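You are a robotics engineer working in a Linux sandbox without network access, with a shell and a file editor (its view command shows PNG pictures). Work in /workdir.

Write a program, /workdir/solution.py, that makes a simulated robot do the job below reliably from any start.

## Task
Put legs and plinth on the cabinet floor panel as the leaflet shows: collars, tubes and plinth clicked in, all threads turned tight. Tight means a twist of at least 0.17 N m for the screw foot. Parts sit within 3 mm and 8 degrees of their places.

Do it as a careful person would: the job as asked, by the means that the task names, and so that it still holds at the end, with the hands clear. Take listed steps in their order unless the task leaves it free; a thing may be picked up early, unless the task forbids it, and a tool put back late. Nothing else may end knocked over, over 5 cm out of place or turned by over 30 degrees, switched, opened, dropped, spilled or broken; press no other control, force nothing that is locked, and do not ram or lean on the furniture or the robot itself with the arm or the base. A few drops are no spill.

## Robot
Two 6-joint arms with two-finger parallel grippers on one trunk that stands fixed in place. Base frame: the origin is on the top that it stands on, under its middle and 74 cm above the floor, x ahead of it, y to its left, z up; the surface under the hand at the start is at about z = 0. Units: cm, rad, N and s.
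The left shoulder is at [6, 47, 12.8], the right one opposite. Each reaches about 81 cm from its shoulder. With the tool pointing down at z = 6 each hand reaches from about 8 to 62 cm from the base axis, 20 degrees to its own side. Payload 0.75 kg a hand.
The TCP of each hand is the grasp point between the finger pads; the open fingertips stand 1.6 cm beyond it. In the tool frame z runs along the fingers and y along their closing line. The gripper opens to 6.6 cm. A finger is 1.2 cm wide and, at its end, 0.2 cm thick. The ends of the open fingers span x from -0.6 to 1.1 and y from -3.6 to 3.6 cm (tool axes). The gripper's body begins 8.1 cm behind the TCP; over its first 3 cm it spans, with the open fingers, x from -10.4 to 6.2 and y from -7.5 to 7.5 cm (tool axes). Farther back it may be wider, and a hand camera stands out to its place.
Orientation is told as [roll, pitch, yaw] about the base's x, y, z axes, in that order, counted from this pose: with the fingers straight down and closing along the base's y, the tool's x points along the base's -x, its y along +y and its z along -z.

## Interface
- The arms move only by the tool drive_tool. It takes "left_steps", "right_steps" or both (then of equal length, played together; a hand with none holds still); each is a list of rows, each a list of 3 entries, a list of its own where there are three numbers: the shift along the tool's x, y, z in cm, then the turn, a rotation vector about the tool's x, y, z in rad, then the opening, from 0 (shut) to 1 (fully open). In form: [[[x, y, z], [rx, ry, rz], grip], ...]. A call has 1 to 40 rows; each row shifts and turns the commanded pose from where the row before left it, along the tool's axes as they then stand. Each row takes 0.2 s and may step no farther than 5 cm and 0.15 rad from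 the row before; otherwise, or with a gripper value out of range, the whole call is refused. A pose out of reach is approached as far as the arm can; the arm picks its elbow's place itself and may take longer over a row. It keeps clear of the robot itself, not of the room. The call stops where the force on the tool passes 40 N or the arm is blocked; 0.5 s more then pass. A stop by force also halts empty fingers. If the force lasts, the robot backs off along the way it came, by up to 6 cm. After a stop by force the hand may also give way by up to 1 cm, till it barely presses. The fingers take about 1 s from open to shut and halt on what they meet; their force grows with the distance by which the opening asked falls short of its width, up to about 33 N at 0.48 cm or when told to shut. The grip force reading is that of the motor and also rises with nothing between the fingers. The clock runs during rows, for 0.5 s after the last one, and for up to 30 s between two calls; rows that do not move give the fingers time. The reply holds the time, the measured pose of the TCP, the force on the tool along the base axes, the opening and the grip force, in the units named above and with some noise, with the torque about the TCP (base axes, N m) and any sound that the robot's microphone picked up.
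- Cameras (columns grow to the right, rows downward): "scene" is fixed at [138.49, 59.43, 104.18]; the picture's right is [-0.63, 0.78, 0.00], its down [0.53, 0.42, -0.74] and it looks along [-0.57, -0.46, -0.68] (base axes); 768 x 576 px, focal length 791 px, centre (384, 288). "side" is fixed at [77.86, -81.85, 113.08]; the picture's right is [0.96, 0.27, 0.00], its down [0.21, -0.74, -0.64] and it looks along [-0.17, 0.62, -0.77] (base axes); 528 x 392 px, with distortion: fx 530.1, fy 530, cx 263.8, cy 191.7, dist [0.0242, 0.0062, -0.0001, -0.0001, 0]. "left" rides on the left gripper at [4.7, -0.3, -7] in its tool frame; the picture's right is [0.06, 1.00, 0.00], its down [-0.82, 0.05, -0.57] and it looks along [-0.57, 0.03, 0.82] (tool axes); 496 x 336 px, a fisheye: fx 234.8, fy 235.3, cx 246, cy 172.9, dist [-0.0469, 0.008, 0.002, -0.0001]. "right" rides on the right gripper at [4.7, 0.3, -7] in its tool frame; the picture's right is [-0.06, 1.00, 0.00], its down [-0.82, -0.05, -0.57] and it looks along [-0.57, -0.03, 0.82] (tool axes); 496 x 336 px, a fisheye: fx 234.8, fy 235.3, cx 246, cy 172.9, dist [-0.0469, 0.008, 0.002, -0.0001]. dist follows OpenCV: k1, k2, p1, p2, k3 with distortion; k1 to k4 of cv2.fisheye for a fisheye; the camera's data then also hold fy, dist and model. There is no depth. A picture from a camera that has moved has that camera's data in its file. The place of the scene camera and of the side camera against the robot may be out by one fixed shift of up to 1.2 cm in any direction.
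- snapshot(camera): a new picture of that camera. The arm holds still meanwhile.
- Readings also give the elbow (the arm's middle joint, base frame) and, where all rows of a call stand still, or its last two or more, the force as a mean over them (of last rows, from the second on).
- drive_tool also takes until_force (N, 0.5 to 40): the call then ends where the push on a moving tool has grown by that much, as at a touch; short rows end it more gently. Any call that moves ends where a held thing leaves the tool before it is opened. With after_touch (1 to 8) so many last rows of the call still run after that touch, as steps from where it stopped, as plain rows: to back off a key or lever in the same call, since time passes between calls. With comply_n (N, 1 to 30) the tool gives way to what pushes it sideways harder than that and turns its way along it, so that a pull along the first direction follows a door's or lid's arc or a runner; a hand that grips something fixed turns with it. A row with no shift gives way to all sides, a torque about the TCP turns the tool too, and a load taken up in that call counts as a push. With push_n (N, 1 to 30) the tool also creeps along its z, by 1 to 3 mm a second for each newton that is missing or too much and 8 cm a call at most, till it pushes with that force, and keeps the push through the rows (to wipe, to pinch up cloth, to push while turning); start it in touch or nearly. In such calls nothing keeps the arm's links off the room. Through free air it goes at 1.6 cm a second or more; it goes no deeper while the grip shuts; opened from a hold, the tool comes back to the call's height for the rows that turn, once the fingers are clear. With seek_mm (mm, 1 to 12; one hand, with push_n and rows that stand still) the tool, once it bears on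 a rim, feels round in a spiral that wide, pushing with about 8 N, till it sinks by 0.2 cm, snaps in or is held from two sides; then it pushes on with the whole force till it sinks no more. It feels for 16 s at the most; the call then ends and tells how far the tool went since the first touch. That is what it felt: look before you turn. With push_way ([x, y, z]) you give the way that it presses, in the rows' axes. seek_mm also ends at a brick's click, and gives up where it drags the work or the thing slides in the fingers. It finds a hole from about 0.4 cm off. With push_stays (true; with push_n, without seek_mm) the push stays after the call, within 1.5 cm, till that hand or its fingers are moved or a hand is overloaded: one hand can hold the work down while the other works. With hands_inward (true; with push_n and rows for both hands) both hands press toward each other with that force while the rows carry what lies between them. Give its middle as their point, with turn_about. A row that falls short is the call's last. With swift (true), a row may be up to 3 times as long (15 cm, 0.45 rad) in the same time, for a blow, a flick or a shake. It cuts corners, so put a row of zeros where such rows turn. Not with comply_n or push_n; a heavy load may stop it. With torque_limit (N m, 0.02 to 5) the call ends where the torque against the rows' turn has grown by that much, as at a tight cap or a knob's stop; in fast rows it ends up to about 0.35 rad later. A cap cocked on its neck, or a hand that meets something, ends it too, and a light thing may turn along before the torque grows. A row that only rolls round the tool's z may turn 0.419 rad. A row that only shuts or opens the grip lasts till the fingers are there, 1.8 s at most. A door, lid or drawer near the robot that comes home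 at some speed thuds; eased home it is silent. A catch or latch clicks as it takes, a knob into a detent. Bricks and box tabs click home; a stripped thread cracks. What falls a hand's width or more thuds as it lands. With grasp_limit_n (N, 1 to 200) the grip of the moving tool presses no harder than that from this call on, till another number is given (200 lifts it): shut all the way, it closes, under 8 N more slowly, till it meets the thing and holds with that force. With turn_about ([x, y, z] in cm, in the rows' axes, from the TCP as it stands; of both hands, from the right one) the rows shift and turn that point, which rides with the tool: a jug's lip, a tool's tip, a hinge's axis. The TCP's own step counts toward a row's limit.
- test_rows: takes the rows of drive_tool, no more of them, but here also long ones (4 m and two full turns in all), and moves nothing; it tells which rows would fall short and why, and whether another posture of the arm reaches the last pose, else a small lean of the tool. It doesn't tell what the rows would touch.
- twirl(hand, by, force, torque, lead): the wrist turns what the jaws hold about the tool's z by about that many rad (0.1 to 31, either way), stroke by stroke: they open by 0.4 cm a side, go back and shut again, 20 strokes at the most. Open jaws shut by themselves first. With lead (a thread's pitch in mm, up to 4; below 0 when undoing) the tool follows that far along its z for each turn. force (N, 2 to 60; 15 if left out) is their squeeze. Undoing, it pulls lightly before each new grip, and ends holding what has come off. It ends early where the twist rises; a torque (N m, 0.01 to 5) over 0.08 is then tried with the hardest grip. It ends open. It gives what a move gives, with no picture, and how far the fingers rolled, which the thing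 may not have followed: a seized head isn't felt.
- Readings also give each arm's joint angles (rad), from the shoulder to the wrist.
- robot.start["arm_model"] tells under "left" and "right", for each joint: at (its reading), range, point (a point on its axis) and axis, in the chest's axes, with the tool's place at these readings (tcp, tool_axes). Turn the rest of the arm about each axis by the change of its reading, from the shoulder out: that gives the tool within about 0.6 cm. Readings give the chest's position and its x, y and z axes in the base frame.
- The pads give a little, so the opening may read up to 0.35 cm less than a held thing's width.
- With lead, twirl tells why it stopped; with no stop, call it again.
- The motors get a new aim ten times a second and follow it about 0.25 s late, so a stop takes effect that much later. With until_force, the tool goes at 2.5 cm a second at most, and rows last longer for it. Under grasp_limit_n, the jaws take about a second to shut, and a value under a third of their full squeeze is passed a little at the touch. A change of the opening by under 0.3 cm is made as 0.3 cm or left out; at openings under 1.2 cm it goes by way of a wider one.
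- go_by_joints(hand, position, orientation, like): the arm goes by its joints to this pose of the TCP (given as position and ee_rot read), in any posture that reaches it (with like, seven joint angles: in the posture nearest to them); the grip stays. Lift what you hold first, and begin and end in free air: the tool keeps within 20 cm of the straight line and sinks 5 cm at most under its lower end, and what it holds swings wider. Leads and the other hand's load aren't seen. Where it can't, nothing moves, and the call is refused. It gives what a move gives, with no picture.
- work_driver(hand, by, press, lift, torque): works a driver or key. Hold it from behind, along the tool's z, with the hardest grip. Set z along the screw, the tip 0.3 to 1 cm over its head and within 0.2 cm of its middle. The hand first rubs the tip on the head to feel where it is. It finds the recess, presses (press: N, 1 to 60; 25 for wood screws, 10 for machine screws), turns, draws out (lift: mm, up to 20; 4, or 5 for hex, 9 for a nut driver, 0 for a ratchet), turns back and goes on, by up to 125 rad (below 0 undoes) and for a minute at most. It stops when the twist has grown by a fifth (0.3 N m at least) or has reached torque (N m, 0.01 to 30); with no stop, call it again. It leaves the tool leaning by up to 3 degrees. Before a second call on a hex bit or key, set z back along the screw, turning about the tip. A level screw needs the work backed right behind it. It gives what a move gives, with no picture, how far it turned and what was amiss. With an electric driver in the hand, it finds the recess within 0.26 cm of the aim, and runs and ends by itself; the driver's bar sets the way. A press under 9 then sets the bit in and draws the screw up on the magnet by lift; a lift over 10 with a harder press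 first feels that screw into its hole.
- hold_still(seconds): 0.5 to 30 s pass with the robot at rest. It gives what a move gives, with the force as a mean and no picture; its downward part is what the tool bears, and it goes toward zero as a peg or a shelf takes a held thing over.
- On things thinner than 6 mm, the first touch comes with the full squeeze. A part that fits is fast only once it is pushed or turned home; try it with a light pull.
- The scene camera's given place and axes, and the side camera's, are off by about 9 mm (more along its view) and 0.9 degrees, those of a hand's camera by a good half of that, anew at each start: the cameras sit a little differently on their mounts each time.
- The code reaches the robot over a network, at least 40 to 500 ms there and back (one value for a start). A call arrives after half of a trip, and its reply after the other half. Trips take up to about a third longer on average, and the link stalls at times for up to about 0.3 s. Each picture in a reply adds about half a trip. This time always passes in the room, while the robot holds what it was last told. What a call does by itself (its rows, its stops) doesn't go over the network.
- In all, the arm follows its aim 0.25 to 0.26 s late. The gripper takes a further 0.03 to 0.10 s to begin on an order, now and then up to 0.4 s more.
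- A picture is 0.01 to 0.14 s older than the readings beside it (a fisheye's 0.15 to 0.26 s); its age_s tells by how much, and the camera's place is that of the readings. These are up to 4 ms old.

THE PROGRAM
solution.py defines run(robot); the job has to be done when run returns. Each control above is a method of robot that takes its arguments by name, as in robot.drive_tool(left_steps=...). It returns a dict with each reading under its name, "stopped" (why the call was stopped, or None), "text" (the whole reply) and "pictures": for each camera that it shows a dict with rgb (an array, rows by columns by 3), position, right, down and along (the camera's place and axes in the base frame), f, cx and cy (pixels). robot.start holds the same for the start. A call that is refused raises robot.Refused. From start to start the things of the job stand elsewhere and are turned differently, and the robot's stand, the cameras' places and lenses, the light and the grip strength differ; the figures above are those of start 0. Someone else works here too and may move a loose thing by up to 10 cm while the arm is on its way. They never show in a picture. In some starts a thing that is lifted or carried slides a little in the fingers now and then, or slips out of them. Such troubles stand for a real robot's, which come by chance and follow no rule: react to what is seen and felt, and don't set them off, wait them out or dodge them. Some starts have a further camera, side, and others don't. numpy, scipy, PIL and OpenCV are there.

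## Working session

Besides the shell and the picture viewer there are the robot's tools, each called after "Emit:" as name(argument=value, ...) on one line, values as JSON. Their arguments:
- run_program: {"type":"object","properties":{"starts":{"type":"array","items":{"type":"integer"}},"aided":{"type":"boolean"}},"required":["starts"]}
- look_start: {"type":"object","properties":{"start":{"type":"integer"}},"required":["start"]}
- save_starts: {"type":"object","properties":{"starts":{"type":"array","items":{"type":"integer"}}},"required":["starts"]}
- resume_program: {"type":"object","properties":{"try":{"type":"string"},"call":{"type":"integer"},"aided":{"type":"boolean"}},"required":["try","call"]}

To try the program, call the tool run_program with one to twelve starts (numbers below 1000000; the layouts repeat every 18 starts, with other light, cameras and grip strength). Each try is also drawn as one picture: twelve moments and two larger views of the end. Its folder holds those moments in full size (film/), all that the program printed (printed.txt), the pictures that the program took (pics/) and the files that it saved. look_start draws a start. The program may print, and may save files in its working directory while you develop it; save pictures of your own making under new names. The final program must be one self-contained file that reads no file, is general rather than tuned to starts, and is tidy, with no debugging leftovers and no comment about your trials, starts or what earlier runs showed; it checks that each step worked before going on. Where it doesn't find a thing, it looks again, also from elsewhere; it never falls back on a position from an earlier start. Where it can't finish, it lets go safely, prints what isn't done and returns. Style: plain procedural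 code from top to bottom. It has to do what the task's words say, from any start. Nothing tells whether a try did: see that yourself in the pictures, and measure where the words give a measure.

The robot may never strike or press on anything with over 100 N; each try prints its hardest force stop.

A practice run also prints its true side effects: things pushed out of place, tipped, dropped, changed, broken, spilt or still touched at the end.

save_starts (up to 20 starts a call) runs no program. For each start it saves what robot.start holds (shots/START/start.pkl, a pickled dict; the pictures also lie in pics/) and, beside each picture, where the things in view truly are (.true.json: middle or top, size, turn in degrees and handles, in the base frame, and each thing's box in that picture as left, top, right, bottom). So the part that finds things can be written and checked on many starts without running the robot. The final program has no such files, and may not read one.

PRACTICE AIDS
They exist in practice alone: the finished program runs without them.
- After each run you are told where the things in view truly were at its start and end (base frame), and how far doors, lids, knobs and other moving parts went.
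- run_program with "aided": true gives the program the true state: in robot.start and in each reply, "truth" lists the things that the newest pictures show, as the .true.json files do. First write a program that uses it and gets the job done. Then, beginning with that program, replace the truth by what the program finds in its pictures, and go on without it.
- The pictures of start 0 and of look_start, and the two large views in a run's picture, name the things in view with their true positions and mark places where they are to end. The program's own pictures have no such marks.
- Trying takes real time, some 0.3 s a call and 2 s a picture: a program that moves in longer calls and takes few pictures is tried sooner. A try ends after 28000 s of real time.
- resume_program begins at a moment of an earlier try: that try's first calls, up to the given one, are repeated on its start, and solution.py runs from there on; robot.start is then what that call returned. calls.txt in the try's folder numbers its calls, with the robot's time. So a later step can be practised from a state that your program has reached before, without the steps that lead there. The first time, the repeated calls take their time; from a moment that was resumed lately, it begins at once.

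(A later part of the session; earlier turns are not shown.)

Emit:
run_program(starts=[5400,5401,5402,5403,5404,5405,5406,5407,5408,5409,5410,5411])

```text
start 5400: the program ran to its end; ended at 2299 s after 920 calls; force stops 1, the hardest at 42 N; side effects: none; picture: runs/042_start5400/film.png
truly, at the start (base frame, cm): plinth clip middle [63.5, 31.7, 1.7], turned 90.0 degrees; plinth clip middle [63.5, 40.7, 1.7], turned 90.0 degrees; leg collar middle [66.7, -20.5, 2.6], turned 90.0 degrees; leg tube middle [66.7, -29.5, 5.0], turned 90.0 degrees; screw foot middle [52.5, 31.7, 3.0], turned 90.0 degrees; leg collar middle [58.9, -29.5, 2.6], turned 90.0 degrees; leg tube middle [58.9, -20.5, 5.0], turned 90.0 degrees; screw foot middle [43.8, 31.7, 3.0], turned 90.0 degrees; leg collar middle [51.1, -20.5, 2.6], turned 90.0 degrees; leg tube middle [51.1, -29.5, 5.0], turned 90.0 degrees; screw foot middle [52.5, 40.7, 3.0], turned 90.0 degrees; leg collar middle [43.3, -29.5, 2.6], turned 90.0 degrees; leg tube middle [43.3, -20.5, 5.0], turned 90.0 degrees; screw foot middle [43.8, 40.7, 3.0], turned 90.0 degrees; plinth middle [42.9, 5.5, 5.5], turned 90.0 degrees
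truly, at the end (base frame, cm): plinth clip middle [54.5, 18.5, 5.9], turned 90.0 degrees; plinth clip middle [53.7, -8.4, 5.9], turned 90.0 degrees; leg collar middle [55.4, 18.5, 3.4], turned 141.0 degrees; leg tube middle [64.9, 18.2, 7.2], turned 165.0 degrees; screw foot middle [55.4, 18.5, 10.6], turned 15.0 degrees; leg collar middle [64.1, -8.8, 3.4], turned 126.0 degrees; leg tube middle [64.1, -8.8, 7.2], turned 88.0 degrees; screw foot middle [64.9, 18.2, 10.6], turned 75.0 degrees; leg collar middle [54.6, -8.5, 3.4], turned 96.0 degrees; leg tube middle [54.6, -8.5, 7.2], turned 103.0 degrees; screw foot middle [54.6, -8.5, 10.6], turned 57.0 degrees; leg collar middle [64.9, 18.2, 3.4], turned 111.0 degrees; leg tube middle [55.4, 18.5, 7.2], turned 158.0 degrees; screw foot middle [64.1, -8.8, 10.6], turned 79.0 degrees; plinth middle [50.4, 5.2, 7.3], turned 88.0 degrees; grey kit board middle [55.1, 5.5, 1.6], turned 90.0 degrees
The collar 4 has clicked in.
The collar 3 has clicked in.
The collar 2 has clicked in.
The collar 1 has clicked in.
The tube 4 has clicked in.
The tube 2 has clicked in.
The tube 3 has clicked in.
The tube 1 has clicked in.
The clip 1 is on its tube.
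The clip 3 is on its tube.
The foot 2 is down and tight, at a twist of 0.30 N m or more.
The foot 1 is down and tight, at a twist of 0.27 N m or more.
The foot 4 is down and tight, at a twist of 0.29 N m or more.
The foot 3 is down and tight, at a twist of 0.40 N m or more.
The plinth has clicked in.
Legs and plinth are fitted.

start 5401: the program ran to its end; ended at 2150 s after 929 calls; force stops 0; side effects: none; picture: runs/042_start5401/film.png
truly, at the start (base frame, cm): plinth clip middle [63.5, 31.7, 1.7], turned 90.0 degrees; plinth clip middle [63.5, 40.7, 1.7], turned 90.0 degrees; leg collar middle [66.7, -20.5, 2.6], turned 90.0 degrees; leg tube middle [66.7, -29.5, 5.0], turned 90.0 degrees; screw foot middle [52.5, 31.7, 3.0], turned 90.0 degrees; leg collar middle [58.9, -29.5, 2.6], turned 90.0 degrees; leg tube middle [58.9, -20.5, 5.0], turned 90.0 degrees; screw foot middle [43.8, 31.7, 3.0], turned 90.0 degrees; leg collar middle [51.1, -20.5, 2.6], turned 90.0 degrees; leg tube middle [51.1, -29.5, 5.0], turned 90.0 degrees; screw foot middle [52.5, 40.7, 3.0], turned 90.0 degrees; leg collar middle [43.3, -29.5, 2.6], turned 90.0 degrees; leg tube middle [43.3, -20.5, 5.0], turned 90.0 degrees; screw foot middle [43.8, 40.7, 3.0], turned 90.0 degrees; plinth middle [42.9, 5.5, 5.5], turned 90.0 degrees; leg leaflet middle [22.1, 3.2, 13.3], turned 86.0 degrees
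truly, at the end (base frame, cm): plinth clip middle [53.5, -8.4, 5.9], turned 87.0 degrees; plinth clip middle [53.9, 18.6, 5.9], turned 88.0 degrees; leg collar middle [55.0, 18.6, 3.4], turned 155.0 degrees; leg tube middle [64.5, 18.4, 7.2], turned 169.0 degrees; screw foot middle [55.0, 18.6, 10.6], turned 51.0 degrees; leg collar middle [63.9, -8.6, 3.4], turned 127.0 degrees; leg tube middle [63.9, -8.6, 7.2], turned 72.0 degrees; screw foot middle [64.5, 18.4, 10.6], turned 110.0 degrees; leg collar middle [54.4, -8.4, 3.4], turned 82.0 degrees; leg tube middle [54.4, -8.4, 7.2], turned 103.0 degrees; screw foot middle [54.4, -8.4, 10.6], turned -2.0 degrees; leg collar middle [64.5, 18.4, 3.4], turned 126.0 degrees; leg tube middle [55.0, 18.6, 7.2], turned 156.0 degrees; screw foot middle [63.9, -8.6, 10.6], turned 110.0 degrees; plinth middle [50.1, 5.2, 7.3], turned 90.0 degrees; grey kit board middle [55.1, 5.5, 1.6], turned 90.0 degrees
The collar 4 has clicked in.
The collar 3 has clicked in.
The collar 2 has clicked in.
Setback: a collar is not where it was seen.
The collar 1 has clicked in.
The tube 4 has clicked in.
The tube 2 has clicked in.
The tube 3 has clicked in.
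The tube 1 has clicked in.
The clip 1 is on its tube.
The clip 3 is on its tube.
The foot 2 is down and tight, at a twist of 0.34 N m or more.
The foot 1 is down and tight, at a twist of 0.55 N m or more.
The foot 4 is down and tight, at a twist of 0.28 N m or more.
The foot 3 is down and tight, at a twist of 0.25 N m or more.
The plinth has clicked in.
Legs and plinth are fitted.

start 5402: the program ran to its end; ended at 2099 s after 917 calls; force stops 1, the hardest at 40 N; side effects: none; picture: runs/042_start5402/film.png
truly, at the start (base frame, cm): plinth clip middle [63.5, 31.7, 1.7], turned 90.0 degrees; plinth clip middle [63.5, 40.7, 1.7], turned 90.0 degrees; leg collar middle [66.7, -20.5, 2.6], turned 90.0 degrees; leg tube middle [66.7, -29.5, 5.0], turned 90.0 degrees; screw foot middle [52.5, 31.7, 3.0], turned 90.0 degrees; leg collar middle [58.9, -29.5, 2.6], turned 90.0 degrees; leg tube middle [58.9, -20.5, 5.0], turned 90.0 degrees; screw foot middle [43.8, 31.7, 3.0], turned 90.0 degrees; leg collar middle [51.1, -20.5, 2.6], turned 90.0 degrees; leg tube middle [51.1, -29.5, 5.0], turned 90.0 degrees; screw foot middle [52.5, 40.7, 3.0], turned 90.0 degrees; leg collar middle [43.3, -29.5, 2.6], turned 90.0 degrees; leg tube middle [43.3, -20.5, 5.0], turned 90.0 degrees; screw foot middle [43.8, 40.7, 3.0], turned 90.0 degrees; plinth middle [42.9, 5.5, 5.5], turned 90.0 degrees; leg leaflet middle [17.2, 2.1, 13.3], turned 88.0 degrees
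truly, at the end (base frame, cm): plinth clip middle [53.6, -8.3, 5.9], turned 89.0 degrees; plinth clip middle [54.6, 18.6, 5.9], turned 88.0 degrees; leg collar middle [55.6, 18.6, 3.4], turned -175.0 degrees; leg tube middle [65.1, 18.2, 7.2], turned 164.0 degrees; screw foot middle [55.6, 18.6, 10.6], turned 15.0 degrees; leg collar middle [64.0, -8.8, 3.4], turned 134.0 degrees; leg tube middle [64.0, -8.8, 7.2], turned 79.0 degrees; screw foot middle [65.1, 18.2, 10.6], turned 125.0 degrees; leg collar middle [54.5, -8.4, 3.4], turned 95.0 degrees; leg tube middle [54.5, -8.4, 7.2], turned 103.0 degrees; screw foot middle [54.5, -8.4, 10.6], turned -5.0 degrees; leg collar middle [65.1, 18.2, 3.4], turned 131.0 degrees; leg tube middle [55.6, 18.6, 7.2], turned 159.0 degrees; screw foot middle [64.0, -8.8, 10.6], turned 50.0 degrees; plinth middle [50.5, 5.3, 7.3], turned 88.0 degrees; grey kit board middle [55.1, 5.5, 1.6], turned 90.0 degrees
The collar 4 has clicked in.
The collar 3 has clicked in.
The collar 2 has clicked in.
The collar 1 has clicked in.
The tube 4 has clicked in.
The tube 2 has clicked in.
The tube 3 has clicked in.
The tube 1 has clicked in.
The clip 1 is on its tube.
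The clip 3 is on its tube.
The foot 2 is down and tight, at a twist of 0.23 N m or more.
The foot 1 is down and tight, at a twist of 0.38 N m or more.
The foot 4 is down and tight, at a twist of 0.27 N m or more.
The foot 3 is down and tight, at a twist of 0.40 N m or more.
The plinth has clicked in.
Legs and plinth are fitted.

start 5403: the program ran to its end; ended at 2087 s after 935 calls; force stops 0; side effects: none; picture: runs/042_start5403/film.png
truly, at the start (base frame, cm): plinth clip middle [63.5, 31.7, 1.7], turned 90.0 degrees; plinth clip middle [63.5, 40.7, 1.7], turned 90.0 degrees; leg collar middle [66.7, -20.5, 2.6], turned 90.0 degrees; leg tube middle [66.7, -29.5, 5.0], turned 90.0 degrees; screw foot middle [52.5, 31.7, 3.0], turned 90.0 degrees; leg collar middle [58.9, -29.5, 2.6], turned 90.0 degrees; leg tube middle [58.9, -20.5, 5.0], turned 90.0 degrees; screw foot middle [43.8, 31.7, 3.0], turned 90.0 degrees; leg collar middle [51.1, -20.5, 2.6], turned 90.0 degrees; leg tube middle [51.1, -29.5, 5.0], turned 90.0 degrees; screw foot middle [52.5, 40.7, 3.0], turned 90.0 degrees; leg collar middle [43.3, -29.5, 2.6], turned 90.0 degrees; leg tube middle [43.3, -20.5, 5.0], turned 90.0 degrees; screw foot middle [43.8, 40.7, 3.0], turned 90.0 degrees; plinth middle [42.9, 5.5, 5.5], turned 90.0 degrees; leg leaflet middle [20.8, 3.4, 13.3], turned 79.0 degrees
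truly, at the end (base frame, cm): plinth clip middle [54.8, 18.7, 5.9], turned 89.0 degrees; plinth clip middle [54.3, -8.2, 5.9], turned 88.0 degrees; leg collar middle [55.8, 18.7, 3.4], turned 158.0 degrees; leg tube middle [65.3, 18.5, 7.2], turned 156.0 degrees; screw foot middle [55.8, 18.7, 10.6], turned 73.0 degrees; leg collar middle [64.7, -8.5, 3.4], turned 130.0 degrees; leg tube middle [64.7, -8.5, 7.2], turned 74.0 degrees; screw foot middle [65.3, 18.5, 10.6], turned 126.0 degrees; leg collar middle [55.2, -8.3, 3.4], turned 96.0 degrees; leg tube middle [55.2, -8.3, 7.2], turned 105.0 degrees; screw foot middle [64.7, -8.5, 10.6], turned 34.0 degrees; leg collar middle [65.3, 18.5, 3.4], turned 123.0 degrees; leg tube middle [55.8, 18.7, 7.2], turned 119.0 degrees; screw foot middle [55.2, -8.3, 10.6], turned 33.0 degrees; plinth middle [50.9, 5.3, 7.3], turned 89.0 degrees; grey kit board middle [55.0, 5.5, 1.6], turned 90.0 degrees
The collar 4 has clicked in.
The collar 3 has clicked in.
The collar 2 has clicked in.
The collar 1 has clicked in.
The tube 4 has clicked in.
The tube 2 has clicked in.
The tube 3 has clicked in.
The tube 1 has clicked in.
The clip 1 is on its tube.
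The clip 3 is on its tube.
The foot 2 is down and tight, at a twist of 0.25 N m or more.
The foot 1 is down and tight, at a twist of 0.28 N m or more.
The foot 4 is down and tight, at a twist of 0.27 N m or more.
The foot 3 is down and tight, at a twist of 0.28 N m or more.
The plinth has clicked in.
Legs and plinth are fitted.

start 5404: the program ran to its end; ended at 2234 s after 981 calls; force stops 4, the hardest at 40 N; side effects: none; picture: runs/042_start5404/film.png
truly, at the start (base frame, cm): plinth clip middle [63.5, 31.7, 1.7], turned 90.0 degrees; plinth clip middle [63.5, 40.7, 1.7], turned 90.0 degrees; leg collar middle [66.7, -20.5, 2.6], turned 90.0 degrees; leg tube middle [66.7, -29.5, 5.0], turned 90.0 degrees; screw foot middle [52.5, 31.7, 3.0], turned 90.0 degrees; leg collar middle [58.9, -29.5, 2.6], turned 90.0 degrees; leg tube middle [58.9, -20.5, 5.0], turned 90.0 degrees; screw foot middle [43.8, 31.7, 3.0], turned 90.0 degrees; leg collar middle [51.1, -20.5, 2.6], turned 90.0 degrees; leg tube middle [51.1, -29.5, 5.0], turned 90.0 degrees; screw foot middle [52.5, 40.7, 3.0], turned 90.0 degrees; leg collar middle [43.3, -29.5, 2.6], turned 90.0 degrees; leg tube middle [43.3, -20.5, 5.0], turned 90.0 degrees; screw foot middle [43.8, 40.7, 3.0], turned 90.0 degrees; plinth middle [42.9, 5.5, 5.5], turned 90.0 degrees; leg leaflet middle [18.5, 4.0, 13.3], turned 98.0 degrees
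truly, at the end (base frame, cm): plinth clip middle [54.8, 18.7, 5.9], turned 87.0 degrees; plinth clip middle [53.8, -8.2, 5.9], turned 87.0 degrees; leg collar middle [55.8, 18.7, 3.4], turned 164.0 degrees; leg tube middle [65.3, 18.3, 7.2], turned 170.0 degrees; screw foot middle [64.2, -8.7, 10.6], turned 102.0 degrees; leg collar middle [64.2, -8.7, 3.4], turned 126.0 degrees; leg tube middle [64.2, -8.7, 7.2], turned 109.0 degrees; screw foot middle [55.8, 18.7, 10.6], turned 58.0 degrees; leg collar middle [54.7, -8.3, 3.4], turned 95.0 degrees; leg tube middle [54.7, -8.3, 7.2], turned 103.0 degrees; screw foot middle [65.3, 18.3, 10.6], turned 51.0 degrees; leg collar middle [65.3, 18.3, 3.4], turned 125.0 degrees; leg tube middle [55.8, 18.7, 7.2], turned 125.0 degrees; screw foot middle [54.7, -8.3, 10.6], turned 156.0 degrees; plinth middle [50.7, 5.4, 7.3], turned 88.0 degrees; grey kit board middle [55.1, 5.5, 1.6], turned 90.0 degrees
The collar 4 has clicked in.
The collar 3 has clicked in.
The collar 2 has clicked in.
The collar 1 has clicked in.
The tube 4 has clicked in.
The tube 2 has clicked in.
The tube 3 has clicked in.
The tube 1 has clicked in.
Setback: a clip is not where it was seen.
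The clip 1 is on its tube.
The clip 3 is on its tube.
The foot 2 is down and tight, at a twist of 0.25 N m or more.
The foot 1 is down and tight, at a twist of 0.43 N m or more.
The foot 4 is down and tight, at a twist of 0.32 N m or more.
The foot 3 is down and tight, at a twist of 0.37 N m or more.
The plinth has clicked in.
Legs and plinth are fitted.

start 5405: the program ran to its end; ended at 2307 s after 1028 calls; force stops 0; side effects: leg foot1 on the floor; picture: runs/042_start5405/film.png
truly, at the start (base frame, cm): plinth clip middle [63.5, 31.7, 1.7], turned 90.0 degrees; plinth clip middle [63.5, 40.7, 1.7], turned 90.0 degrees; leg collar middle [66.7, -20.5, 2.6], turned 90.0 degrees; leg tube middle [66.7, -29.5, 5.0], turned 90.0 degrees; screw foot middle [52.5, 31.7, 3.0], turned 90.0 degrees; leg collar middle [58.9, -29.5, 2.6], turned 90.0 degrees; leg tube middle [58.9, -20.5, 5.0], turned 90.0 degrees; screw foot middle [43.8, 31.7, 3.0], turned 90.0 degrees; leg collar middle [51.1, -20.5, 2.6], turned 90.0 degrees; leg tube middle [51.1, -29.5, 5.0], turned 90.0 degrees; screw foot middle [52.5, 40.7, 3.0], turned 90.0 degrees; leg collar middle [43.3, -29.5, 2.6], turned 90.0 degrees; leg tube middle [43.3, -20.5, 5.0], turned 90.0 degrees; screw foot middle [43.8, 40.7, 3.0], turned 90.0 degrees; plinth middle [42.9, 5.5, 5.5], turned 90.0 degrees; leg leaflet middle [17.6, 2.4, 13.3], turned 88.0 degrees
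truly, at the end (base frame, cm): plinth clip middle [54.5, 19.0, 5.9], turned 90.0 degrees; plinth clip middle [54.2, -8.0, 5.9], turned 91.0 degrees; leg collar middle [55.5, 19.0, 3.4], turned 164.0 degrees; leg tube middle [65.0, 19.0, 7.2], turned 165.0 degrees; screw foot middle [65.0, 19.0, 10.6], turned 72.0 degrees; leg collar middle [64.7, -8.0, 3.4], turned 169.0 degrees; leg tube middle [64.7, -8.0, 7.2], turned 92.0 degrees; leg collar middle [55.2, -8.0, 3.4], turned 119.0 degrees; leg tube middle [55.2, -8.0, 7.2], turned 105.0 degrees; screw foot middle [55.2, -8.0, 10.6], turned 23.0 degrees; leg collar middle [65.0, 19.0, 3.4], turned 113.0 degrees; leg tube middle [55.5, 19.0, 7.2], turned 115.0 degrees; screw foot middle [64.7, -8.0, 10.6], turned 63.0 degrees; plinth middle [43.0, 5.5, 5.5], turned 90.0 degrees; grey kit board middle [55.1, 5.5, 1.6], turned 90.0 degrees; cabinet floor panel middle [58.8, 5.5, 1.8], turned 89.0 degrees
The collar 4 has clicked in.
The collar 3 has clicked in.
Setback: a collar is not where it was seen.
The collar 2 has clicked in.
The collar 1 has clicked in.
The tube 4 has clicked in.
The tube 2 has clicked in.
The tube 3 has clicked in.
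The tube 1 has clicked in.
The clip 1 is on its tube.
The clip 3 is on its tube.
The foot 2 is down and tight, at a twist of 0.35 N m or more.
The foot 1 is down and tight, at a twist of 0.44 N m or more.
Setback: a foot has slipped out of the left hand.
The foot 4 is down and tight, at a twist of 0.32 N m or more.
Setback: a part is not to be found.
Setback: a part is not to be found.
Setback: a part is not to be found.
Setback: a part is not to be found.
Setback: a part is not to be found.
Not done: foot 3, plinth.

start 5406: the program ran to its end; ended at 2101 s after 919 calls; force stops 1, the hardest at 40 N; side effects: none; picture: runs/042_start5406/film.png
truly, at the start (base frame, cm): plinth clip middle [63.5, 31.7, 1.7], turned 90.0 degrees; plinth clip middle [63.5, 40.7, 1.7], turned 90.0 degrees; leg collar middle [66.7, -20.5, 2.6], turned 90.0 degrees; leg tube middle [66.7, -29.5, 5.0], turned 90.0 degrees; screw foot middle [52.5, 31.7, 3.0], turned 90.0 degrees; leg collar middle [58.9, -29.5, 2.6], turned 90.0 degrees; leg tube middle [58.9, -20.5, 5.0], turned 90.0 degrees; screw foot middle [43.8, 31.7, 3.0], turned 90.0 degrees; leg collar middle [51.1, -20.5, 2.6], turned 90.0 degrees; leg tube middle [51.1, -29.5, 5.0], turned 90.0 degrees; screw foot middle [52.5, 40.7, 3.0], turned 90.0 degrees; leg collar middle [43.3, -29.5, 2.6], turned 90.0 degrees; leg tube middle [43.3, -20.5, 5.0], turned 90.0 degrees; screw foot middle [43.8, 40.7, 3.0], turned 90.0 degrees; plinth middle [42.9, 5.5, 5.5], turned 90.0 degrees; leg leaflet middle [17.9, 5.1, 13.3], turned 88.0 degrees
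truly, at the end (base frame, cm): plinth clip middle [54.5, 18.7, 5.9], turned 89.0 degrees; plinth clip middle [53.9, -8.2, 5.9], turned 89.0 degrees; leg collar middle [55.5, 18.7, 3.4], turned 164.0 degrees; leg tube middle [65.0, 18.5, 7.2], turned 166.0 degrees; screw foot middle [55.5, 18.7, 10.6], turned 16.0 degrees; leg collar middle [64.3, -8.5, 3.4], turned 135.0 degrees; leg tube middle [64.3, -8.5, 7.2], turned 81.0 degrees; screw foot middle [65.0, 18.5, 10.6], turned 119.0 degrees; leg collar middle [54.8, -8.3, 3.4], turned 96.0 degrees; leg tube middle [54.8, -8.3, 7.2], turned 105.0 degrees; screw foot middle [54.8, -8.3, 10.6], turned -84.0 degrees; leg collar middle [65.0, 18.5, 3.4], turned 119.0 degrees; leg tube middle [55.5, 18.7, 7.2], turned 105.0 degrees; screw foot middle [64.3, -8.5, 10.6], turned 3.0 degrees; plinth middle [50.6, 5.4, 7.3], turned 89.0 degrees; grey kit board middle [55.1, 5.5, 1.6], turned 90.0 degrees
The collar 4 has clicked in.
The collar 3 has clicked in.
The collar 2 has clicked in.
The collar 1 has clicked in.
The tube 4 has clicked in.
The tube 2 has clicked in.
The tube 3 has clicked in.
The tube 1 has clicked in.
The clip 1 is on its tube.
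The clip 3 is on its tube.
The foot 2 is down and tight, at a twist of 0.32 N m or more.
The foot 1 is down and tight, at a twist of 0.24 N m or more.
The foot 4 is down and tight, at a twist of 0.43 N m or more.
The foot 3 is down and tight, at a twist of 0.38 N m or more.
The plinth has clicked in.
Legs and plinth are fitted.

start 5407: the program ran to its end; ended at 2190 s after 925 calls; force stops 0; side effects: none; picture: runs/042_start5407/film.png
truly, at the start (base frame, cm): plinth clip middle [63.5, 31.7, 1.7], turned 90.0 degrees; plinth clip middle [63.5, 40.7, 1.7], turned 90.0 degrees; leg collar middle [66.7, -20.5, 2.6], turned 90.0 degrees; leg tube middle [66.7, -29.5, 5.0], turned 90.0 degrees; screw foot middle [52.5, 31.7, 3.0], turned 90.0 degrees; leg collar middle [58.9, -29.5, 2.6], turned 90.0 degrees; leg tube middle [58.9, -20.5, 5.0], turned 90.0 degrees; screw foot middle [43.8, 31.7, 3.0], turned 90.0 degrees; leg collar middle [51.1, -20.5, 2.6], turned 90.0 degrees; leg tube middle [51.1, -29.5, 5.0], turned 90.0 degrees; screw foot middle [52.5, 40.7, 3.0], turned 90.0 degrees; leg collar middle [43.3, -29.5, 2.6], turned 90.0 degrees; leg tube middle [43.3, -20.5, 5.0], turned 90.0 degrees; screw foot middle [43.8, 40.7, 3.0], turned 90.0 degrees; plinth middle [42.9, 5.5, 5.5], turned 90.0 degrees; leg leaflet middle [20.1, 9.1, 13.3], turned 94.0 degrees
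truly, at the end (base frame, cm): plinth clip middle [53.5, -8.6, 5.9], turned 88.0 degrees; plinth clip middle [54.7, 18.4, 5.9], turned 88.0 degrees; leg collar middle [55.8, 18.4, 3.4], turned 178.0 degrees; leg tube middle [65.2, 17.9, 7.2], turned 163.0 degrees; screw foot middle [55.8, 18.4, 10.6], turned 30.0 degrees; leg collar middle [63.9, -9.1, 3.4], turned 125.0 degrees; leg tube middle [63.9, -9.1, 7.2], turned 88.0 degrees; screw foot middle [65.2, 17.9, 10.6], turned 87.0 degrees; leg collar middle [54.4, -8.6, 3.4], turned 95.0 degrees; leg tube middle [54.4, -8.6, 7.2], turned 102.0 degrees; screw foot middle [54.4, -8.6, 10.6], turned 103.0 degrees; leg collar middle [65.2, 17.9, 3.4], turned 110.0 degrees; leg tube middle [55.8, 18.4, 7.2], turned 155.0 degrees; screw foot middle [63.9, -9.1, 10.6], turned 79.0 degrees; plinth middle [50.5, 5.1, 7.3], turned 88.0 degrees; leg leaflet middle [20.1, 9.1, 13.3], turned 94.0 degrees
The collar 4 has clicked in.
The collar 3 has clicked in.
The collar 2 has clicked in.
The collar 1 has clicked in.
The tube 4 has clicked in.
The tube 2 has clicked in.
The tube 3 has clicked in.
The tube 1 has clicked in.
The clip 1 is on its tube.
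The clip 3 is on its tube.
The foot 2 is down and tight, at a twist of 0.27 N m or more.
The foot 1 is down and tight, at a twist of 0.42 N m or more.
The foot 4 is down and tight, at a twist of 0.26 N m or more.
The foot 3 is down and tight, at a twist of 0.26 N m or more.
The plinth has clicked in.
Legs and plinth are fitted.

start 5408: the program ran to its end; ended at 2250 s after 857 calls; force stops 0; side effects: none; picture: runs/042_start5408/film.png
truly, at the start (base frame, cm): plinth clip middle [63.5, 31.7, 1.7], turned 90.0 degrees; plinth clip middle [63.5, 40.7, 1.7], turned 90.0 degrees; leg collar middle [66.7, -20.5, 2.6], turned 90.0 degrees; leg tube middle [66.7, -29.5, 5.0], turned 90.0 degrees; screw foot middle [52.5, 31.7, 3.0], turned 90.0 degrees; leg collar middle [58.9, -29.5, 2.6], turned 90.0 degrees; leg tube middle [58.9, -20.5, 5.0], turned 90.0 degrees; screw foot middle [43.8, 31.7, 3.0], turned 90.0 degrees; leg collar middle [51.1, -20.5, 2.6], turned 90.0 degrees; leg tube middle [51.1, -29.5, 5.0], turned 90.0 degrees; screw foot middle [52.5, 40.7, 3.0], turned 90.0 degrees; leg collar middle [43.3, -29.5, 2.6], turned 90.0 degrees; leg tube middle [43.3, -20.5, 5.0], turned 90.0 degrees; screw foot middle [43.8, 40.7, 3.0], turned 90.0 degrees; plinth middle [42.9, 5.5, 5.5], turned 90.0 degrees; leg leaflet middle [21.0, 6.8, 13.3], turned 97.0 degrees
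truly, at the end (base frame, cm): plinth clip middle [54.2, -8.5, 5.9], turned 89.0 degrees; plinth clip middle [54.9, 18.5, 5.9], turned 88.0 degrees; leg collar middle [56.0, 18.5, 3.4], turned 158.0 degrees; leg tube middle [65.4, 18.2, 7.2], turned 165.0 degrees; screw foot middle [56.0, 18.5, 10.6], turned 2.0 degrees; leg collar middle [64.6, -8.8, 3.4], turned 128.0 degrees; leg tube middle [64.6, -8.8, 7.2], turned 108.0 degrees; screw foot middle [65.4, 18.2, 10.6], turned 73.0 degrees; leg collar middle [55.1, -8.5, 3.4], turned 96.0 degrees; leg tube middle [55.1, -8.5, 7.2], turned 104.0 degrees; screw foot middle [55.1, -8.5, 10.6], turned -54.0 degrees; leg collar middle [65.4, 18.2, 3.4], turned 127.0 degrees; leg tube middle [56.0, 18.5, 7.2], turned 157.0 degrees; screw foot middle [64.6, -8.8, 10.6], turned 104.0 degrees; plinth middle [50.9, 5.1, 7.3], turned 89.0 degrees; leg leaflet middle [21.0, 6.8, 13.3], turned 97.0 degrees
The collar 4 has clicked in.
The collar 3 has clicked in.
The collar 2 has clicked in.
The collar 1 has clicked in.
The tube 4 has clicked in.
The tube 2 has clicked in.
The tube 3 has clicked in.
The tube 1 has clicked in.
The clip 1 is on its tube.
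The clip 3 is on its tube.
The foot 2 is down and tight, at a twist of 0.26 N m or more.
The foot 1 is down and tight, at a twist of 0.44 N m or more.
The foot 4 is down and tight, at a twist of 0.49 N m or more.
The foot 3 is down and tight, at a twist of 0.40 N m or more.
The plinth has clicked in.
Legs and plinth are fitted.

start 5409: the program ran to its end; ended at 2106 s after 915 calls; force stops 0; side effects: none; picture: runs/042_start5409/film.png
truly, at the start (base frame, cm): plinth clip middle [63.5, 31.7, 1.7], turned 90.0 degrees; plinth clip middle [63.5, 40.7, 1.7], turned 90.0 degrees; leg collar middle [66.7, -20.5, 2.6], turned 90.0 degrees; leg tube middle [66.7, -29.5, 5.0], turned 90.0 degrees; screw foot middle [52.5, 31.7, 3.0], turned 90.0 degrees; leg collar middle [58.9, -29.5, 2.6], turned 90.0 degrees; leg tube middle [58.9, -20.5, 5.0], turned 90.0 degrees; screw foot middle [43.8, 31.7, 3.0], turned 90.0 degrees; leg collar middle [51.1, -20.5, 2.6], turned 90.0 degrees; leg tube middle [51.1, -29.5, 5.0], turned 90.0 degrees; screw foot middle [52.5, 40.7, 3.0], turned 90.0 degrees; leg collar middle [43.3, -29.5, 2.6], turned 90.0 degrees; leg tube middle [43.3, -20.5, 5.0], turned 90.0 degrees; screw foot middle [43.8, 40.7, 3.0], turned 90.0 degrees; plinth middle [42.9, 5.5, 5.5], turned 90.0 degrees; leg leaflet middle [18.9, 2.9, 13.3], turned 94.0 degrees
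truly, at the end (base frame, cm): plinth clip middle [54.1, 19.2, 5.9], turned 91.0 degrees; plinth clip middle [54.3, -7.8, 5.9], turned 90.0 degrees; leg collar middle [55.2, 19.2, 3.4], turned 172.0 degrees; leg tube middle [64.7, 19.2, 7.2], turned 168.0 degrees; screw foot middle [55.2, 19.2, 10.6], turned 21.0 degrees; leg collar middle [64.7, -7.8, 3.4], turned 129.0 degrees; leg tube middle [64.7, -7.8, 7.2], turned 110.0 degrees; screw foot middle [64.7, 19.2, 10.6], turned 121.0 degrees; leg collar middle [55.2, -7.8, 3.4], turned 98.0 degrees; leg tube middle [55.2, -7.8, 7.2], turned 106.0 degrees; screw foot middle [55.2, -7.8, 10.6], turned 52.0 degrees; leg collar middle [64.7, 19.2, 3.4], turned 128.0 degrees; leg tube middle [55.2, 19.2, 7.2], turned 117.0 degrees; screw foot middle [64.7, -7.8, 10.6], turned 113.0 degrees; plinth middle [50.6, 5.7, 7.3], turned 91.0 degrees; grey kit board middle [55.1, 5.5, 1.6], turned 90.0 degrees
The collar 4 has clicked in.
The collar 3 has clicked in.
The collar 2 has clicked in.
The collar 1 has clicked in.
The tube 4 has clicked in.
The tube 2 has clicked in.
The tube 3 has clicked in.
The tube 1 has clicked in.
The clip 1 is on its tube.
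The clip 3 is on its tube.
The foot 2 is down and tight, at a twist of 0.29 N m or more.
The foot 1 is down and tight, at a twist of 0.31 N m or more.
The foot 4 is down and tight, at a twist of 0.29 N m or more.
The foot 3 is down and tight, at a twist of 0.59 N m or more.
The plinth has clicked in.
Legs and plinth are fitted.

start 5410: the program ran to its end; ended at 2164 s after 935 calls; force stops 0; side effects: none; picture: runs/042_start5410/film.png
truly, at the start (base frame, cm): plinth clip middle [63.5, 31.7, 1.7], turned 90.0 degrees; plinth clip middle [63.5, 40.7, 1.7], turned 90.0 degrees; leg collar middle [66.7, -20.5, 2.6], turned 90.0 degrees; leg tube middle [66.7, -29.5, 5.0], turned 90.0 degrees; screw foot middle [52.5, 31.7, 3.0], turned 90.0 degrees; leg collar middle [58.9, -29.5, 2.6], turned 90.0 degrees; leg tube middle [58.9, -20.5, 5.0], turned 90.0 degrees; screw foot middle [43.8, 31.7, 3.0], turned 90.0 degrees; leg collar middle [51.1, -20.5, 2.6], turned 90.0 degrees; leg tube middle [51.1, -29.5, 5.0], turned 90.0 degrees; screw foot middle [52.5, 40.7, 3.0], turned 90.0 degrees; leg collar middle [43.3, -29.5, 2.6], turned 90.0 degrees; leg tube middle [43.3, -20.5, 5.0], turned 90.0 degrees; screw foot middle [43.8, 40.7, 3.0], turned 90.0 degrees; plinth middle [42.9, 5.5, 5.5], turned 90.0 degrees; leg leaflet middle [22.3, 6.9, 13.3], turned 86.0 degrees
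truly, at the end (base frame, cm): plinth clip middle [53.7, -7.9, 5.9], turned 89.0 degrees; plinth clip middle [54.1, 19.0, 5.9], turned 87.0 degrees; leg collar middle [55.2, 19.0, 3.4], turned 164.0 degrees; leg tube middle [64.7, 18.8, 7.2], turned 164.0 degrees; screw foot middle [55.2, 19.0, 10.6], turned 73.0 degrees; leg collar middle [64.1, -8.2, 3.4], turned 127.0 degrees; leg tube middle [64.1, -8.2, 7.2], turned 89.0 degrees; screw foot middle [64.7, 18.8, 10.6], turned 89.0 degrees; leg collar middle [54.6, -8.0, 3.4], turned 89.0 degrees; leg tube middle [54.6, -8.0, 7.2], turned 104.0 degrees; screw foot middle [54.6, -8.0, 10.6], turned 44.0 degrees; leg collar middle [64.7, 18.8, 3.4], turned 111.0 degrees; leg tube middle [55.2, 19.0, 7.2], turned 157.0 degrees; screw foot middle [64.1, -8.2, 10.6], turned 80.0 degrees; plinth middle [50.3, 5.6, 7.3], turned 90.0 degrees; leg leaflet middle [22.3, 6.9, 13.3], turned 86.0 degrees
The collar 4 has clicked in.
The collar 3 has clicked in.
The collar 2 has clicked in.
The collar 1 has clicked in.
The tube 4 has clicked in.
The tube 2 has clicked in.
The tube 3 has clicked in.
The tube 1 has clicked in.
The clip 1 is on its tube.
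The clip 3 is on its tube.
The foot 2 is down and tight, at a twist of 0.26 N m or more.
The foot 1 is down and tight, at a twist of 0.42 N m or more.
The foot 4 is down and tight, at a twist of 0.48 N m or more.
The foot 3 is down and tight, at a twist of 0.33 N m or more.
The plinth has clicked in.
Legs and plinth are fitted.

start 5411: the program ran to its end; ended at 2206 s after 952 calls; force stops 0; side effects: none; picture: runs/042_start5411/film.png
truly, at the start (base frame, cm): plinth clip middle [63.5, 31.7, 1.7], turned 90.0 degrees; plinth clip middle [63.5, 40.7, 1.7], turned 90.0 degrees; leg collar middle [66.7, -20.5, 2.6], turned 90.0 degrees; leg tube middle [66.7, -29.5, 5.0], turned 90.0 degrees; screw foot middle [52.5, 31.7, 3.0], turned 90.0 degrees; leg collar middle [58.9, -29.5, 2.6], turned 90.0 degrees; leg tube middle [58.9, -20.5, 5.0], turned 90.0 degrees; screw foot middle [43.8, 31.7, 3.0], turned 90.0 degrees; leg collar middle [51.1, -20.5, 2.6], turned 90.0 degrees; leg tube middle [51.1, -29.5, 5.0], turned 90.0 degrees; screw foot middle [52.5, 40.7, 3.0], turned 90.0 degrees; leg collar middle [43.3, -29.5, 2.6], turned 90.0 degrees; leg tube middle [43.3, -20.5, 5.0], turned 90.0 degrees; screw foot middle [43.8, 40.7, 3.0], turned 90.0 degrees; plinth middle [42.9, 5.5, 5.5], turned 90.0 degrees; leg leaflet middle [21.6, 5.6, 13.3], turned 92.0 degrees
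truly, at the end (base frame, cm): plinth clip middle [53.9, -8.2, 5.9], turned 88.0 degrees; plinth clip middle [54.2, 18.8, 5.9], turned 88.0 degrees; leg collar middle [55.2, 18.8, 3.4], turned 164.0 degrees; leg tube middle [64.7, 18.7, 7.2], turned 164.0 degrees; screw foot middle [55.2, 18.8, 10.6], turned 27.0 degrees; leg collar middle [64.4, -8.3, 3.4], turned 126.0 degrees; leg tube middle [64.4, -8.3, 7.2], turned 133.0 degrees; screw foot middle [64.7, 18.7, 10.6], turned 122.0 degrees; leg collar middle [54.9, -8.2, 3.4], turned 96.0 degrees; leg tube middle [54.9, -8.2, 7.2], turned 104.0 degrees; screw foot middle [54.9, -8.2, 10.6], turned 35.0 degrees; leg collar middle [64.7, 18.7, 3.4], turned 135.0 degrees; leg tube middle [55.2, 18.8, 7.2], turned 158.0 degrees; screw foot middle [64.4, -8.3, 10.6], turned 88.0 degrees; plinth middle [50.4, 5.3, 7.3], turned 90.0 degrees; leg leaflet middle [21.6, 5.6, 13.3], turned 92.0 degrees
The collar 4 has clicked in.
The collar 3 has clicked in.
The collar 2 has clicked in.
The collar 1 has clicked in.
The tube 4 has clicked in.
The tube 2 has clicked in.
The tube 3 has clicked in.
The tube 1 has clicked in.
The clip 1 is on its tube.
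The clip 3 is on its tube.
The foot 2 is down and tight, at a twist of 0.27 N m or more.
The foot 1 is down and tight, at a twist of 0.24 N m or more.
The foot 4 is down and tight, at a twist of 0.33 N m or more.
The foot 3 is down and tight, at a twist of 0.32 N m or more.
The plinth has clicked in.
Legs and plinth are fitted.
```

```bash
cd /workdir; ls runs/042_start5405; ls runs/042_start5405/pics | wc -l; head -5 runs/042_start5405/calls.txt | cut -c1-250; wc -l runs/042_start5405/calls.txt; cat dev/p8t_screw.py; sed -n 60,180p dev/p7_plan.py
```

```text
calls.txt
film
film.png
pics
printed.txt
solution.py
610
1 0.2 s snapshot
2 3.9 s snapshot
3 4.8 s snapshot
4 6.2 s go_by_joints
5 8.7 s drive_tool
1028 runs/042_start5405/calls.txt


# ---------------------------------------------------------------- screwing a foot down

THREAD = 0.9
# How far a foot is counted to sink for each radian of a stroke: a little less than its thread's pitch gives.
FALL = 0.95 * 0.3 / (2 * np.pi)
SEATED = 0.25
TIGHT = 0.23
LIGHT_SQUEEZES = (6, 9, 12)
TIGHT_SQUEEZES = (14, 14, 14, 14, 15, 15, 16, 16, 16)
# Where the foot's rim lies between the pads during a stroke, from the usual grip point, in the tool's axes.
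RIM_GRIP = np.array([0.25, 0, 0.1])
# How far at most a stroke draws the panel back toward where it first lay.
PULL = 0.6


def plan_strokes(job, foot):
    """The arm, the tilt and the azimuths, falling, of the longest stroke round a foot that stays clear and has reach to spare."""
    options = []
    for arm in job["arms"].values():
        out = bearing(arm, foot["T"][:3, 3])
        farther = shifted(foot["T"], [np.cos(out), np.sin(out), 0])
        cost = np.maximum(grasp_costs(job, arm, foot, farther, 0), grasp_costs(job, arm, foot, shifted(foot["T"], -THREAD * UP), 0))
        cost += 4 * np.maximum(cost - 2.6, 0)
        first = int(round((out - yaw_of(foot["T"])) / AZIMUTHS[1])) + 8
        order = np.arange(first, first - 17, -1)
        for tilt, costs in zip(TILTS, cost[order % len(AZIMUTHS)].T):
            options += [(b - a - 1.5 * costs[a:b].max(), arm, tilt, order[a:b] * AZIMUTHS[1])
                        for a in range(14) for b in range(a + 4, 18) if np.isfinite(costs[a:b].max())]
    if not options:
        raise Setback("no hand can turn a foot")
    return max(options, key=lambda o: o[0])[1:]


def rim_pose(foot, azimuth, tilt):
    return grasp_poses("foot", foot["T"], azimuth, tilt) @ pose(-RIM_GRIP)


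def height_left(job, foot):
    """How far a foot is believed still to have to go down."""
    return foot["T"][2, 3] - seat(job, "foot", foot["hole"])[2, 3]


def swing(job, arm, foot, azimuth, tilt, squeeze=0, pull=np.zeros(3)):
    """Go round a foot to an azimuth, with open fingers or gripping it and moving it by `pull` on the way."""
    along = tool_pose(arm)[:3, 1]
    way = wrap(yaw_of(foot["T"]) + azimuth + np.pi / 2 - np.arctan2(along[1], along[0]))
    qs = [arm["q"]]
    for f in np.linspace(0, 1, int(abs(way) / 0.135) + 2)[1:]:
        qs.append(solve(arm, shifted(rim_pose(foot, azimuth - (1 - f) * way, tilt), f * pull), qs[-1]))
    arm["grip"] = float(squeeze == 0)
    rows = rows_through(arm, [], 1) + rows_through(arm, leading_aims(arm, qs), 1, 1.3)
    return play(job, arm, rows, grasp_limit_n=squeeze or 200)


def stroke(job, arm, foot, azimuths, tilt, squeeze, most_pull=0):
    """Look, line the open fingers up round a foot, turn it through the azimuths and swing back.

    On the way the foot is drawn by up to `most_pull` toward where its leg first stood, so that the panel does not creep.
    Returns the twist at the stroke's end as the last joint bears it, or nan if the fingers had no proper hold."""
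    unsettle_panel(job)
    look(job, arm)
    trace("height", arm, round(height_left(job, foot), 3), "panel", job["panel"]["T"][:2, 3] - job["panel_at_first"][:2, 3], round(np.degrees(yaw_of(job["panel"]["T"]) - yaw_of(job["panel_at_first"])), 1))
    trim(job, arm, PAD, rim_pose(foot, azimuths[0], tilt) @ PAD, np.array([0.25, 0.25, 0.25, 0.04, 0.04, 0.1]), tries=3)
    pull = (put(job["panel_at_first"], HOLES[foot["hole"]]) - foot["T"][:3, 3]) * [1, 1, 0]
    pull *= min(0.4, most_pull / (np.linalg.norm(pull) + 1e-9))
    reply = swing(job, arm, foot, azimuths[-1], tilt, squeeze, pull)
    trace("stroke", arm, squeeze, arm["width"], reply[arm["hand"] + "_moment"], gap(rim_pose(foot, azimuths[-1], tilt), tool_pose(arm))[:3])
    held, axis = grips(arm, "foot") and not reply["stopped"], read_pose(reply, arm["hand"])[:3, 2]
    swing(job, arm, foot, azimuths[0], tilt)
    return reply[arm["hand"] + "_moment"] @ axis / axis[2] if held or not squeeze else np.nan


def run_down(job, arm, foot, azimuths, tilt, squeeze):
    """Give a foot as many turns as its thread still takes, with a light squeeze that slips at the thread's end."""
    swing(job, arm, foot, azimuths[0], tilt)
    misses = 0
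    while height_left(job, foot) > 1e-3:
        if np.isfinite(stroke(job, arm, foot, azimuths, tilt, squeeze, PULL)):
            foot["T"] = shifted(foot["T"], -UP * min(FALL * (azimuths[0] - azimuths[-1]), height_left(job, foot)))
        else:
            misses += 1
        if misses > 3:
            raise Setback("the fingers miss a foot's rim")


def tighten(job, arm, foot, azimuths, tilt):
    """Make strokes under which the fingers slip, till two have met enough twist beyond what the empty hand reads.

    Returns the lesser of those twists, or zero."""
    swing(job, arm, foot, azimuths[0], tilt)
    idle, twists = np.mean([stroke(job, arm, foot, azimuths, tilt, 0) for _ in range(2)]), []
    for squeeze in TIGHT_SQUEEZES:
        twist = stroke(job, arm, foot, azimuths, tilt, squeeze) - idle
        trace("tight", arm, squeeze, twist)
        if twist > TIGHT:
            twists.append(twist)
        if len(twists) == 2:
            return min(twists)
    return 0.0


def measure_foot(job, foot):
    """Measure with the fixed camera how high a foot stands in its tube."""
    unsettle_panel(job)
    refit(look_from_afar(job, "scene"), foot, covariance([0.03, 0.03, 0.6], 1e-3), (6, 4, 3, 2, 2))
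    trace("measured", None, round(height_left(job, foot), 3), foot["seen"])
    height = HOME["foot"] + np.clip(height_left(job, foot), 0, THREAD)
    foot["T"] = pose(seat(job, "foot", foot["hole"], height)[:3, 3], foot["T"][:3, :3])


def screw_down(job, foot):
    """Run a foot down its thread by long strokes, tighten it by short ones, and see that it is down. Returns the twist."""
    for squeeze in LIGHT_SQUEEZES:
        arm, tilt, azimuths = plan_strokes(job, foot)
        trace("strokes", arm, arm["hand"], tilt, wrap(azimuths[[0, -1]] + yaw_of(foot["T"])))
        middle = len(azimuths) // 2
        make_way(job, arm)
        arm["grip"] = 1.0
        travel(job, arm, above(arm, rim_pose(foot, azimuths[middle], tilt), 3))
        unsettle_panel(job)
        look(job, arm)
        follow(job, arm, line_to(arm, rim_pose(foot, azimuths[middle], tilt)))
        run_down(job, arm, foot, azimuths, tilt, squeeze)
        twist = tighten(job, arm, foot, azimuths[max(middle - 2, 0):middle + 3], tilt)
        lift_clear(job, arm)
        park(job, arm)
        measure_foot(job, foot)
        if twist and height_left(job, foot) < SEATED:
            return twist
        trace("again", arm, twist, height_left(job, foot))
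    raise Setback("a foot does not get tight")
            clear = np.minimum(clear, least_distance([thing(kind, where)], T[ok], BODY_POINTS))
        cost[ok] = np.where(clear > 0.3, 1.5 * np.maximum(2.0 - clear, 0) ** 2 + 0.25 * np.maximum(3.0 - spare[ok], 0) ** 2, np.inf)
    return cost + 0.5 * swing ** 2 + 0.6 * (TILTS - 0.25) ** 2 + 15 * np.maximum(0.45 - bent, 0) ** 2 + 0.4 * np.maximum(3.5 - elbow, 0) ** 2


def both_hands(job, part, where, **options):
    return np.array([grasp_costs(job, job["arms"][hand], part, where, **options) for hand in HANDS])


def by_grip(kind, costs):
    """Costs by what stays the same during a carry: the hand, the tilt and, unless the part is round, the azimuth."""
    return costs.min(-2, keepdims=True) if kind in ROUND else costs


def least_by_grip(kind, stops):
    return np.min([by_grip(kind, costs) for _, costs in stops], 0)


def cheapest_carry(job, part, here, goal, there):
    """The best way to take a part to a pose, given the costs of holding it where it is and there."""
    total = here + by_grip(part["kind"], there)
    h, i, k = np.unravel_index(total.argmin(), total.shape)
    j = there[h, :, k].argmin() if part["kind"] in ROUND else i
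    return {"arm": job["arms"][HANDS[h]], "part": part, "goal": goal, "cost": total.min(),
            "tilt": TILTS[k], "from": AZIMUTHS[i], "to": AZIMUTHS[j], "grip": (h, i, k)}


def loose_parts(job, kind=None):
    return [t for t in job["things"] if t["kind"] in GRIP_AT and kind in (None, t["kind"]) and "hole" not in t]


def free_spots(job, part, points):
    """The poses, at those of the points, where a part can stand apart from the others."""
    P = footing(job, points)
    others = [dict(t, shape=t["shape"][3:]) if t is job["board"] else t for t in obstacles(job, part, job["panel"])]
    free = np.min([distance(others, P + h * UP) for h in (0.5, 3.5)], 0) > 4.5
    return [pose(p, rot(UP * yaw_of(part["T"]))) for p in P[free]]


def spots_on_panel(job, part):
    points = np.array([(x, y, 0) for x in np.arange(-7.5, 6, 2.0) for y in np.arange(-8, 6.1, 1.4)])
    return free_spots(job, part, put(job["panel"]["T"], points[np.linalg.norm(points[:, None] - HOLES, axis=2).min(1) > 5]))


def spots_aside(job, part):
    """Free poses on the mat beside the panel, and on the table beside the board."""
    points = [(x, side * y, 0) for x in np.arange(-16, 9, 4.0) for y in (26, 31, 36.5, 44.5) for side in (-1, 1)]
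    return free_spots(job, part, put(job["board"]["T"], points))


def relays(job, part, at_goal):
    """Stops on the panel where a part can change hands or be gripped anew, with their costs up to the goal by one more stop at most."""
    kind, spots = part["kind"], []
    for spot in spots_on_panel(job, part):
        at_spot = both_hands(job, part, spot)
        for steps in [0] if kind in ROUND else range(len(AZIMUTHS)):
            spots.append((nudged(spot, np.r_[0, 0, 0, UP * steps * AZIMUTHS[1]]), np.roll(at_spot, -steps, 1)))
    stops = []
    for _ in range(2):
        onward = least_by_grip(kind, [(None, at_goal)] + stops)
        stops = [(spot, costs + DETOUR + (costs + onward).min()) for spot, costs in spots]
    return stops


def plan_clearing(job, parts, onward, to_beat):
    """The carry that takes a neighbour out of the way of one of the parts, if that brings the whole cost under `to_beat`."""
    options = []
    for count in (1, 2):
        for part in parts:
            near = [t for t in loose_parts(job) if t["kind"] in KIT and t is not part and not apart(t["T"][:3, 3], [part], 14)]
            for others in itertools.combinations(near, count):
                after = (both_hands(job, part, part["T"], without=others) + onward).min() + count * DETOUR
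                if after < to_beat:
                    costs = [both_hands(job, other, other["T"]).min() for other in others]
                    options.append((after + min(costs), part, others, others[np.argmin(costs)]))
        if np.isfinite(min([to_beat] + [option[0] for option in options])):
            break
    cost, part, others, other = min(options, key=lambda option: option[0], default=(np.inf, None, None, None))
    if not cost < to_beat:
        return None
    source, here, carries = other["T"], both_hands(job, other, other["T"]), []
    for spot in spots_aside(job, other):
        there = both_hands(job, other, spot)
        carry = cheapest_carry(job, other, here, spot, there)
        if carry["cost"] < to_beat:
            other["T"] = spot
            carry["cost"] += (both_hands(job, part, part["T"], without=[t for t in others if t is not other]) + onward).min()
            carry["cost"] += 0.3 * sum(min((both_hands(job, t, t["T"]) + onward).min(), 8) for t in parts if t is not part)
            carry["cost"] += 0.3 * np.minimum(there.min((0, 1))[::3], 3).sum()
            other["T"] = source
            carries.append(carry)
    return min((carry for carry in carries if np.isfinite(carry["cost"])), key=lambda carry: carry["cost"], default=None)


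def plan_putting_down(job, carry):
    """The way to the handiest place where a part can be left as it is held."""
    part, here = carry["part"], np.full((len(HANDS), len(AZIMUTHS), len(TILTS)), np.inf)
    here[carry["grip"]] = 0
    spots = spots_on_panel(job, part) + spots_aside(job, part)
    carries = [cheapest_carry(job, part, here, spot, both_hands(job, part, spot)) for spot in spots]
    return min(carries + [dict(carry, goal=carry["source"], to=carry["from"], cost=1e3)], key=lambda c: c["cost"])


def next_carry(job, parts, goal):
    """The next carry on the way of one of the parts to the goal: there, to a stop on the panel, or of a neighbour."""
    if not parts:
        raise Setback("a part is not to be found")
    kind = parts[0]["kind"]
    at_goal = both_hands(job, parts[0], goal, rise=MOUTH[kind] - HOME[kind] + 1)
    heres = [both_hands(job, part, part["T"]) for part in parts]
    stops = [(goal, at_goal)]
    if (np.array(heres) + by_grip(kind, at_goal)).min() > DETOUR and kind != "plinth":
        stops += relays(job, parts[0], at_goal)
    carry = min((cheapest_carry(job, part, here, *stop) for part, here in zip(parts, heres) for stop in stops), key=lambda c: c["cost"])
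    onward = least_by_grip(kind, stops)
    if carry["cost"] > onward.min() + DETOUR:
        carry = plan_clearing(job, parts, onward, carry["cost"]) or carry
    if not np.isfinite(carry["cost"]):
        raise Setback(f"no hand can take a {kind} to its place")
    return dict(carry, last=carry["goal"] is goal)
```

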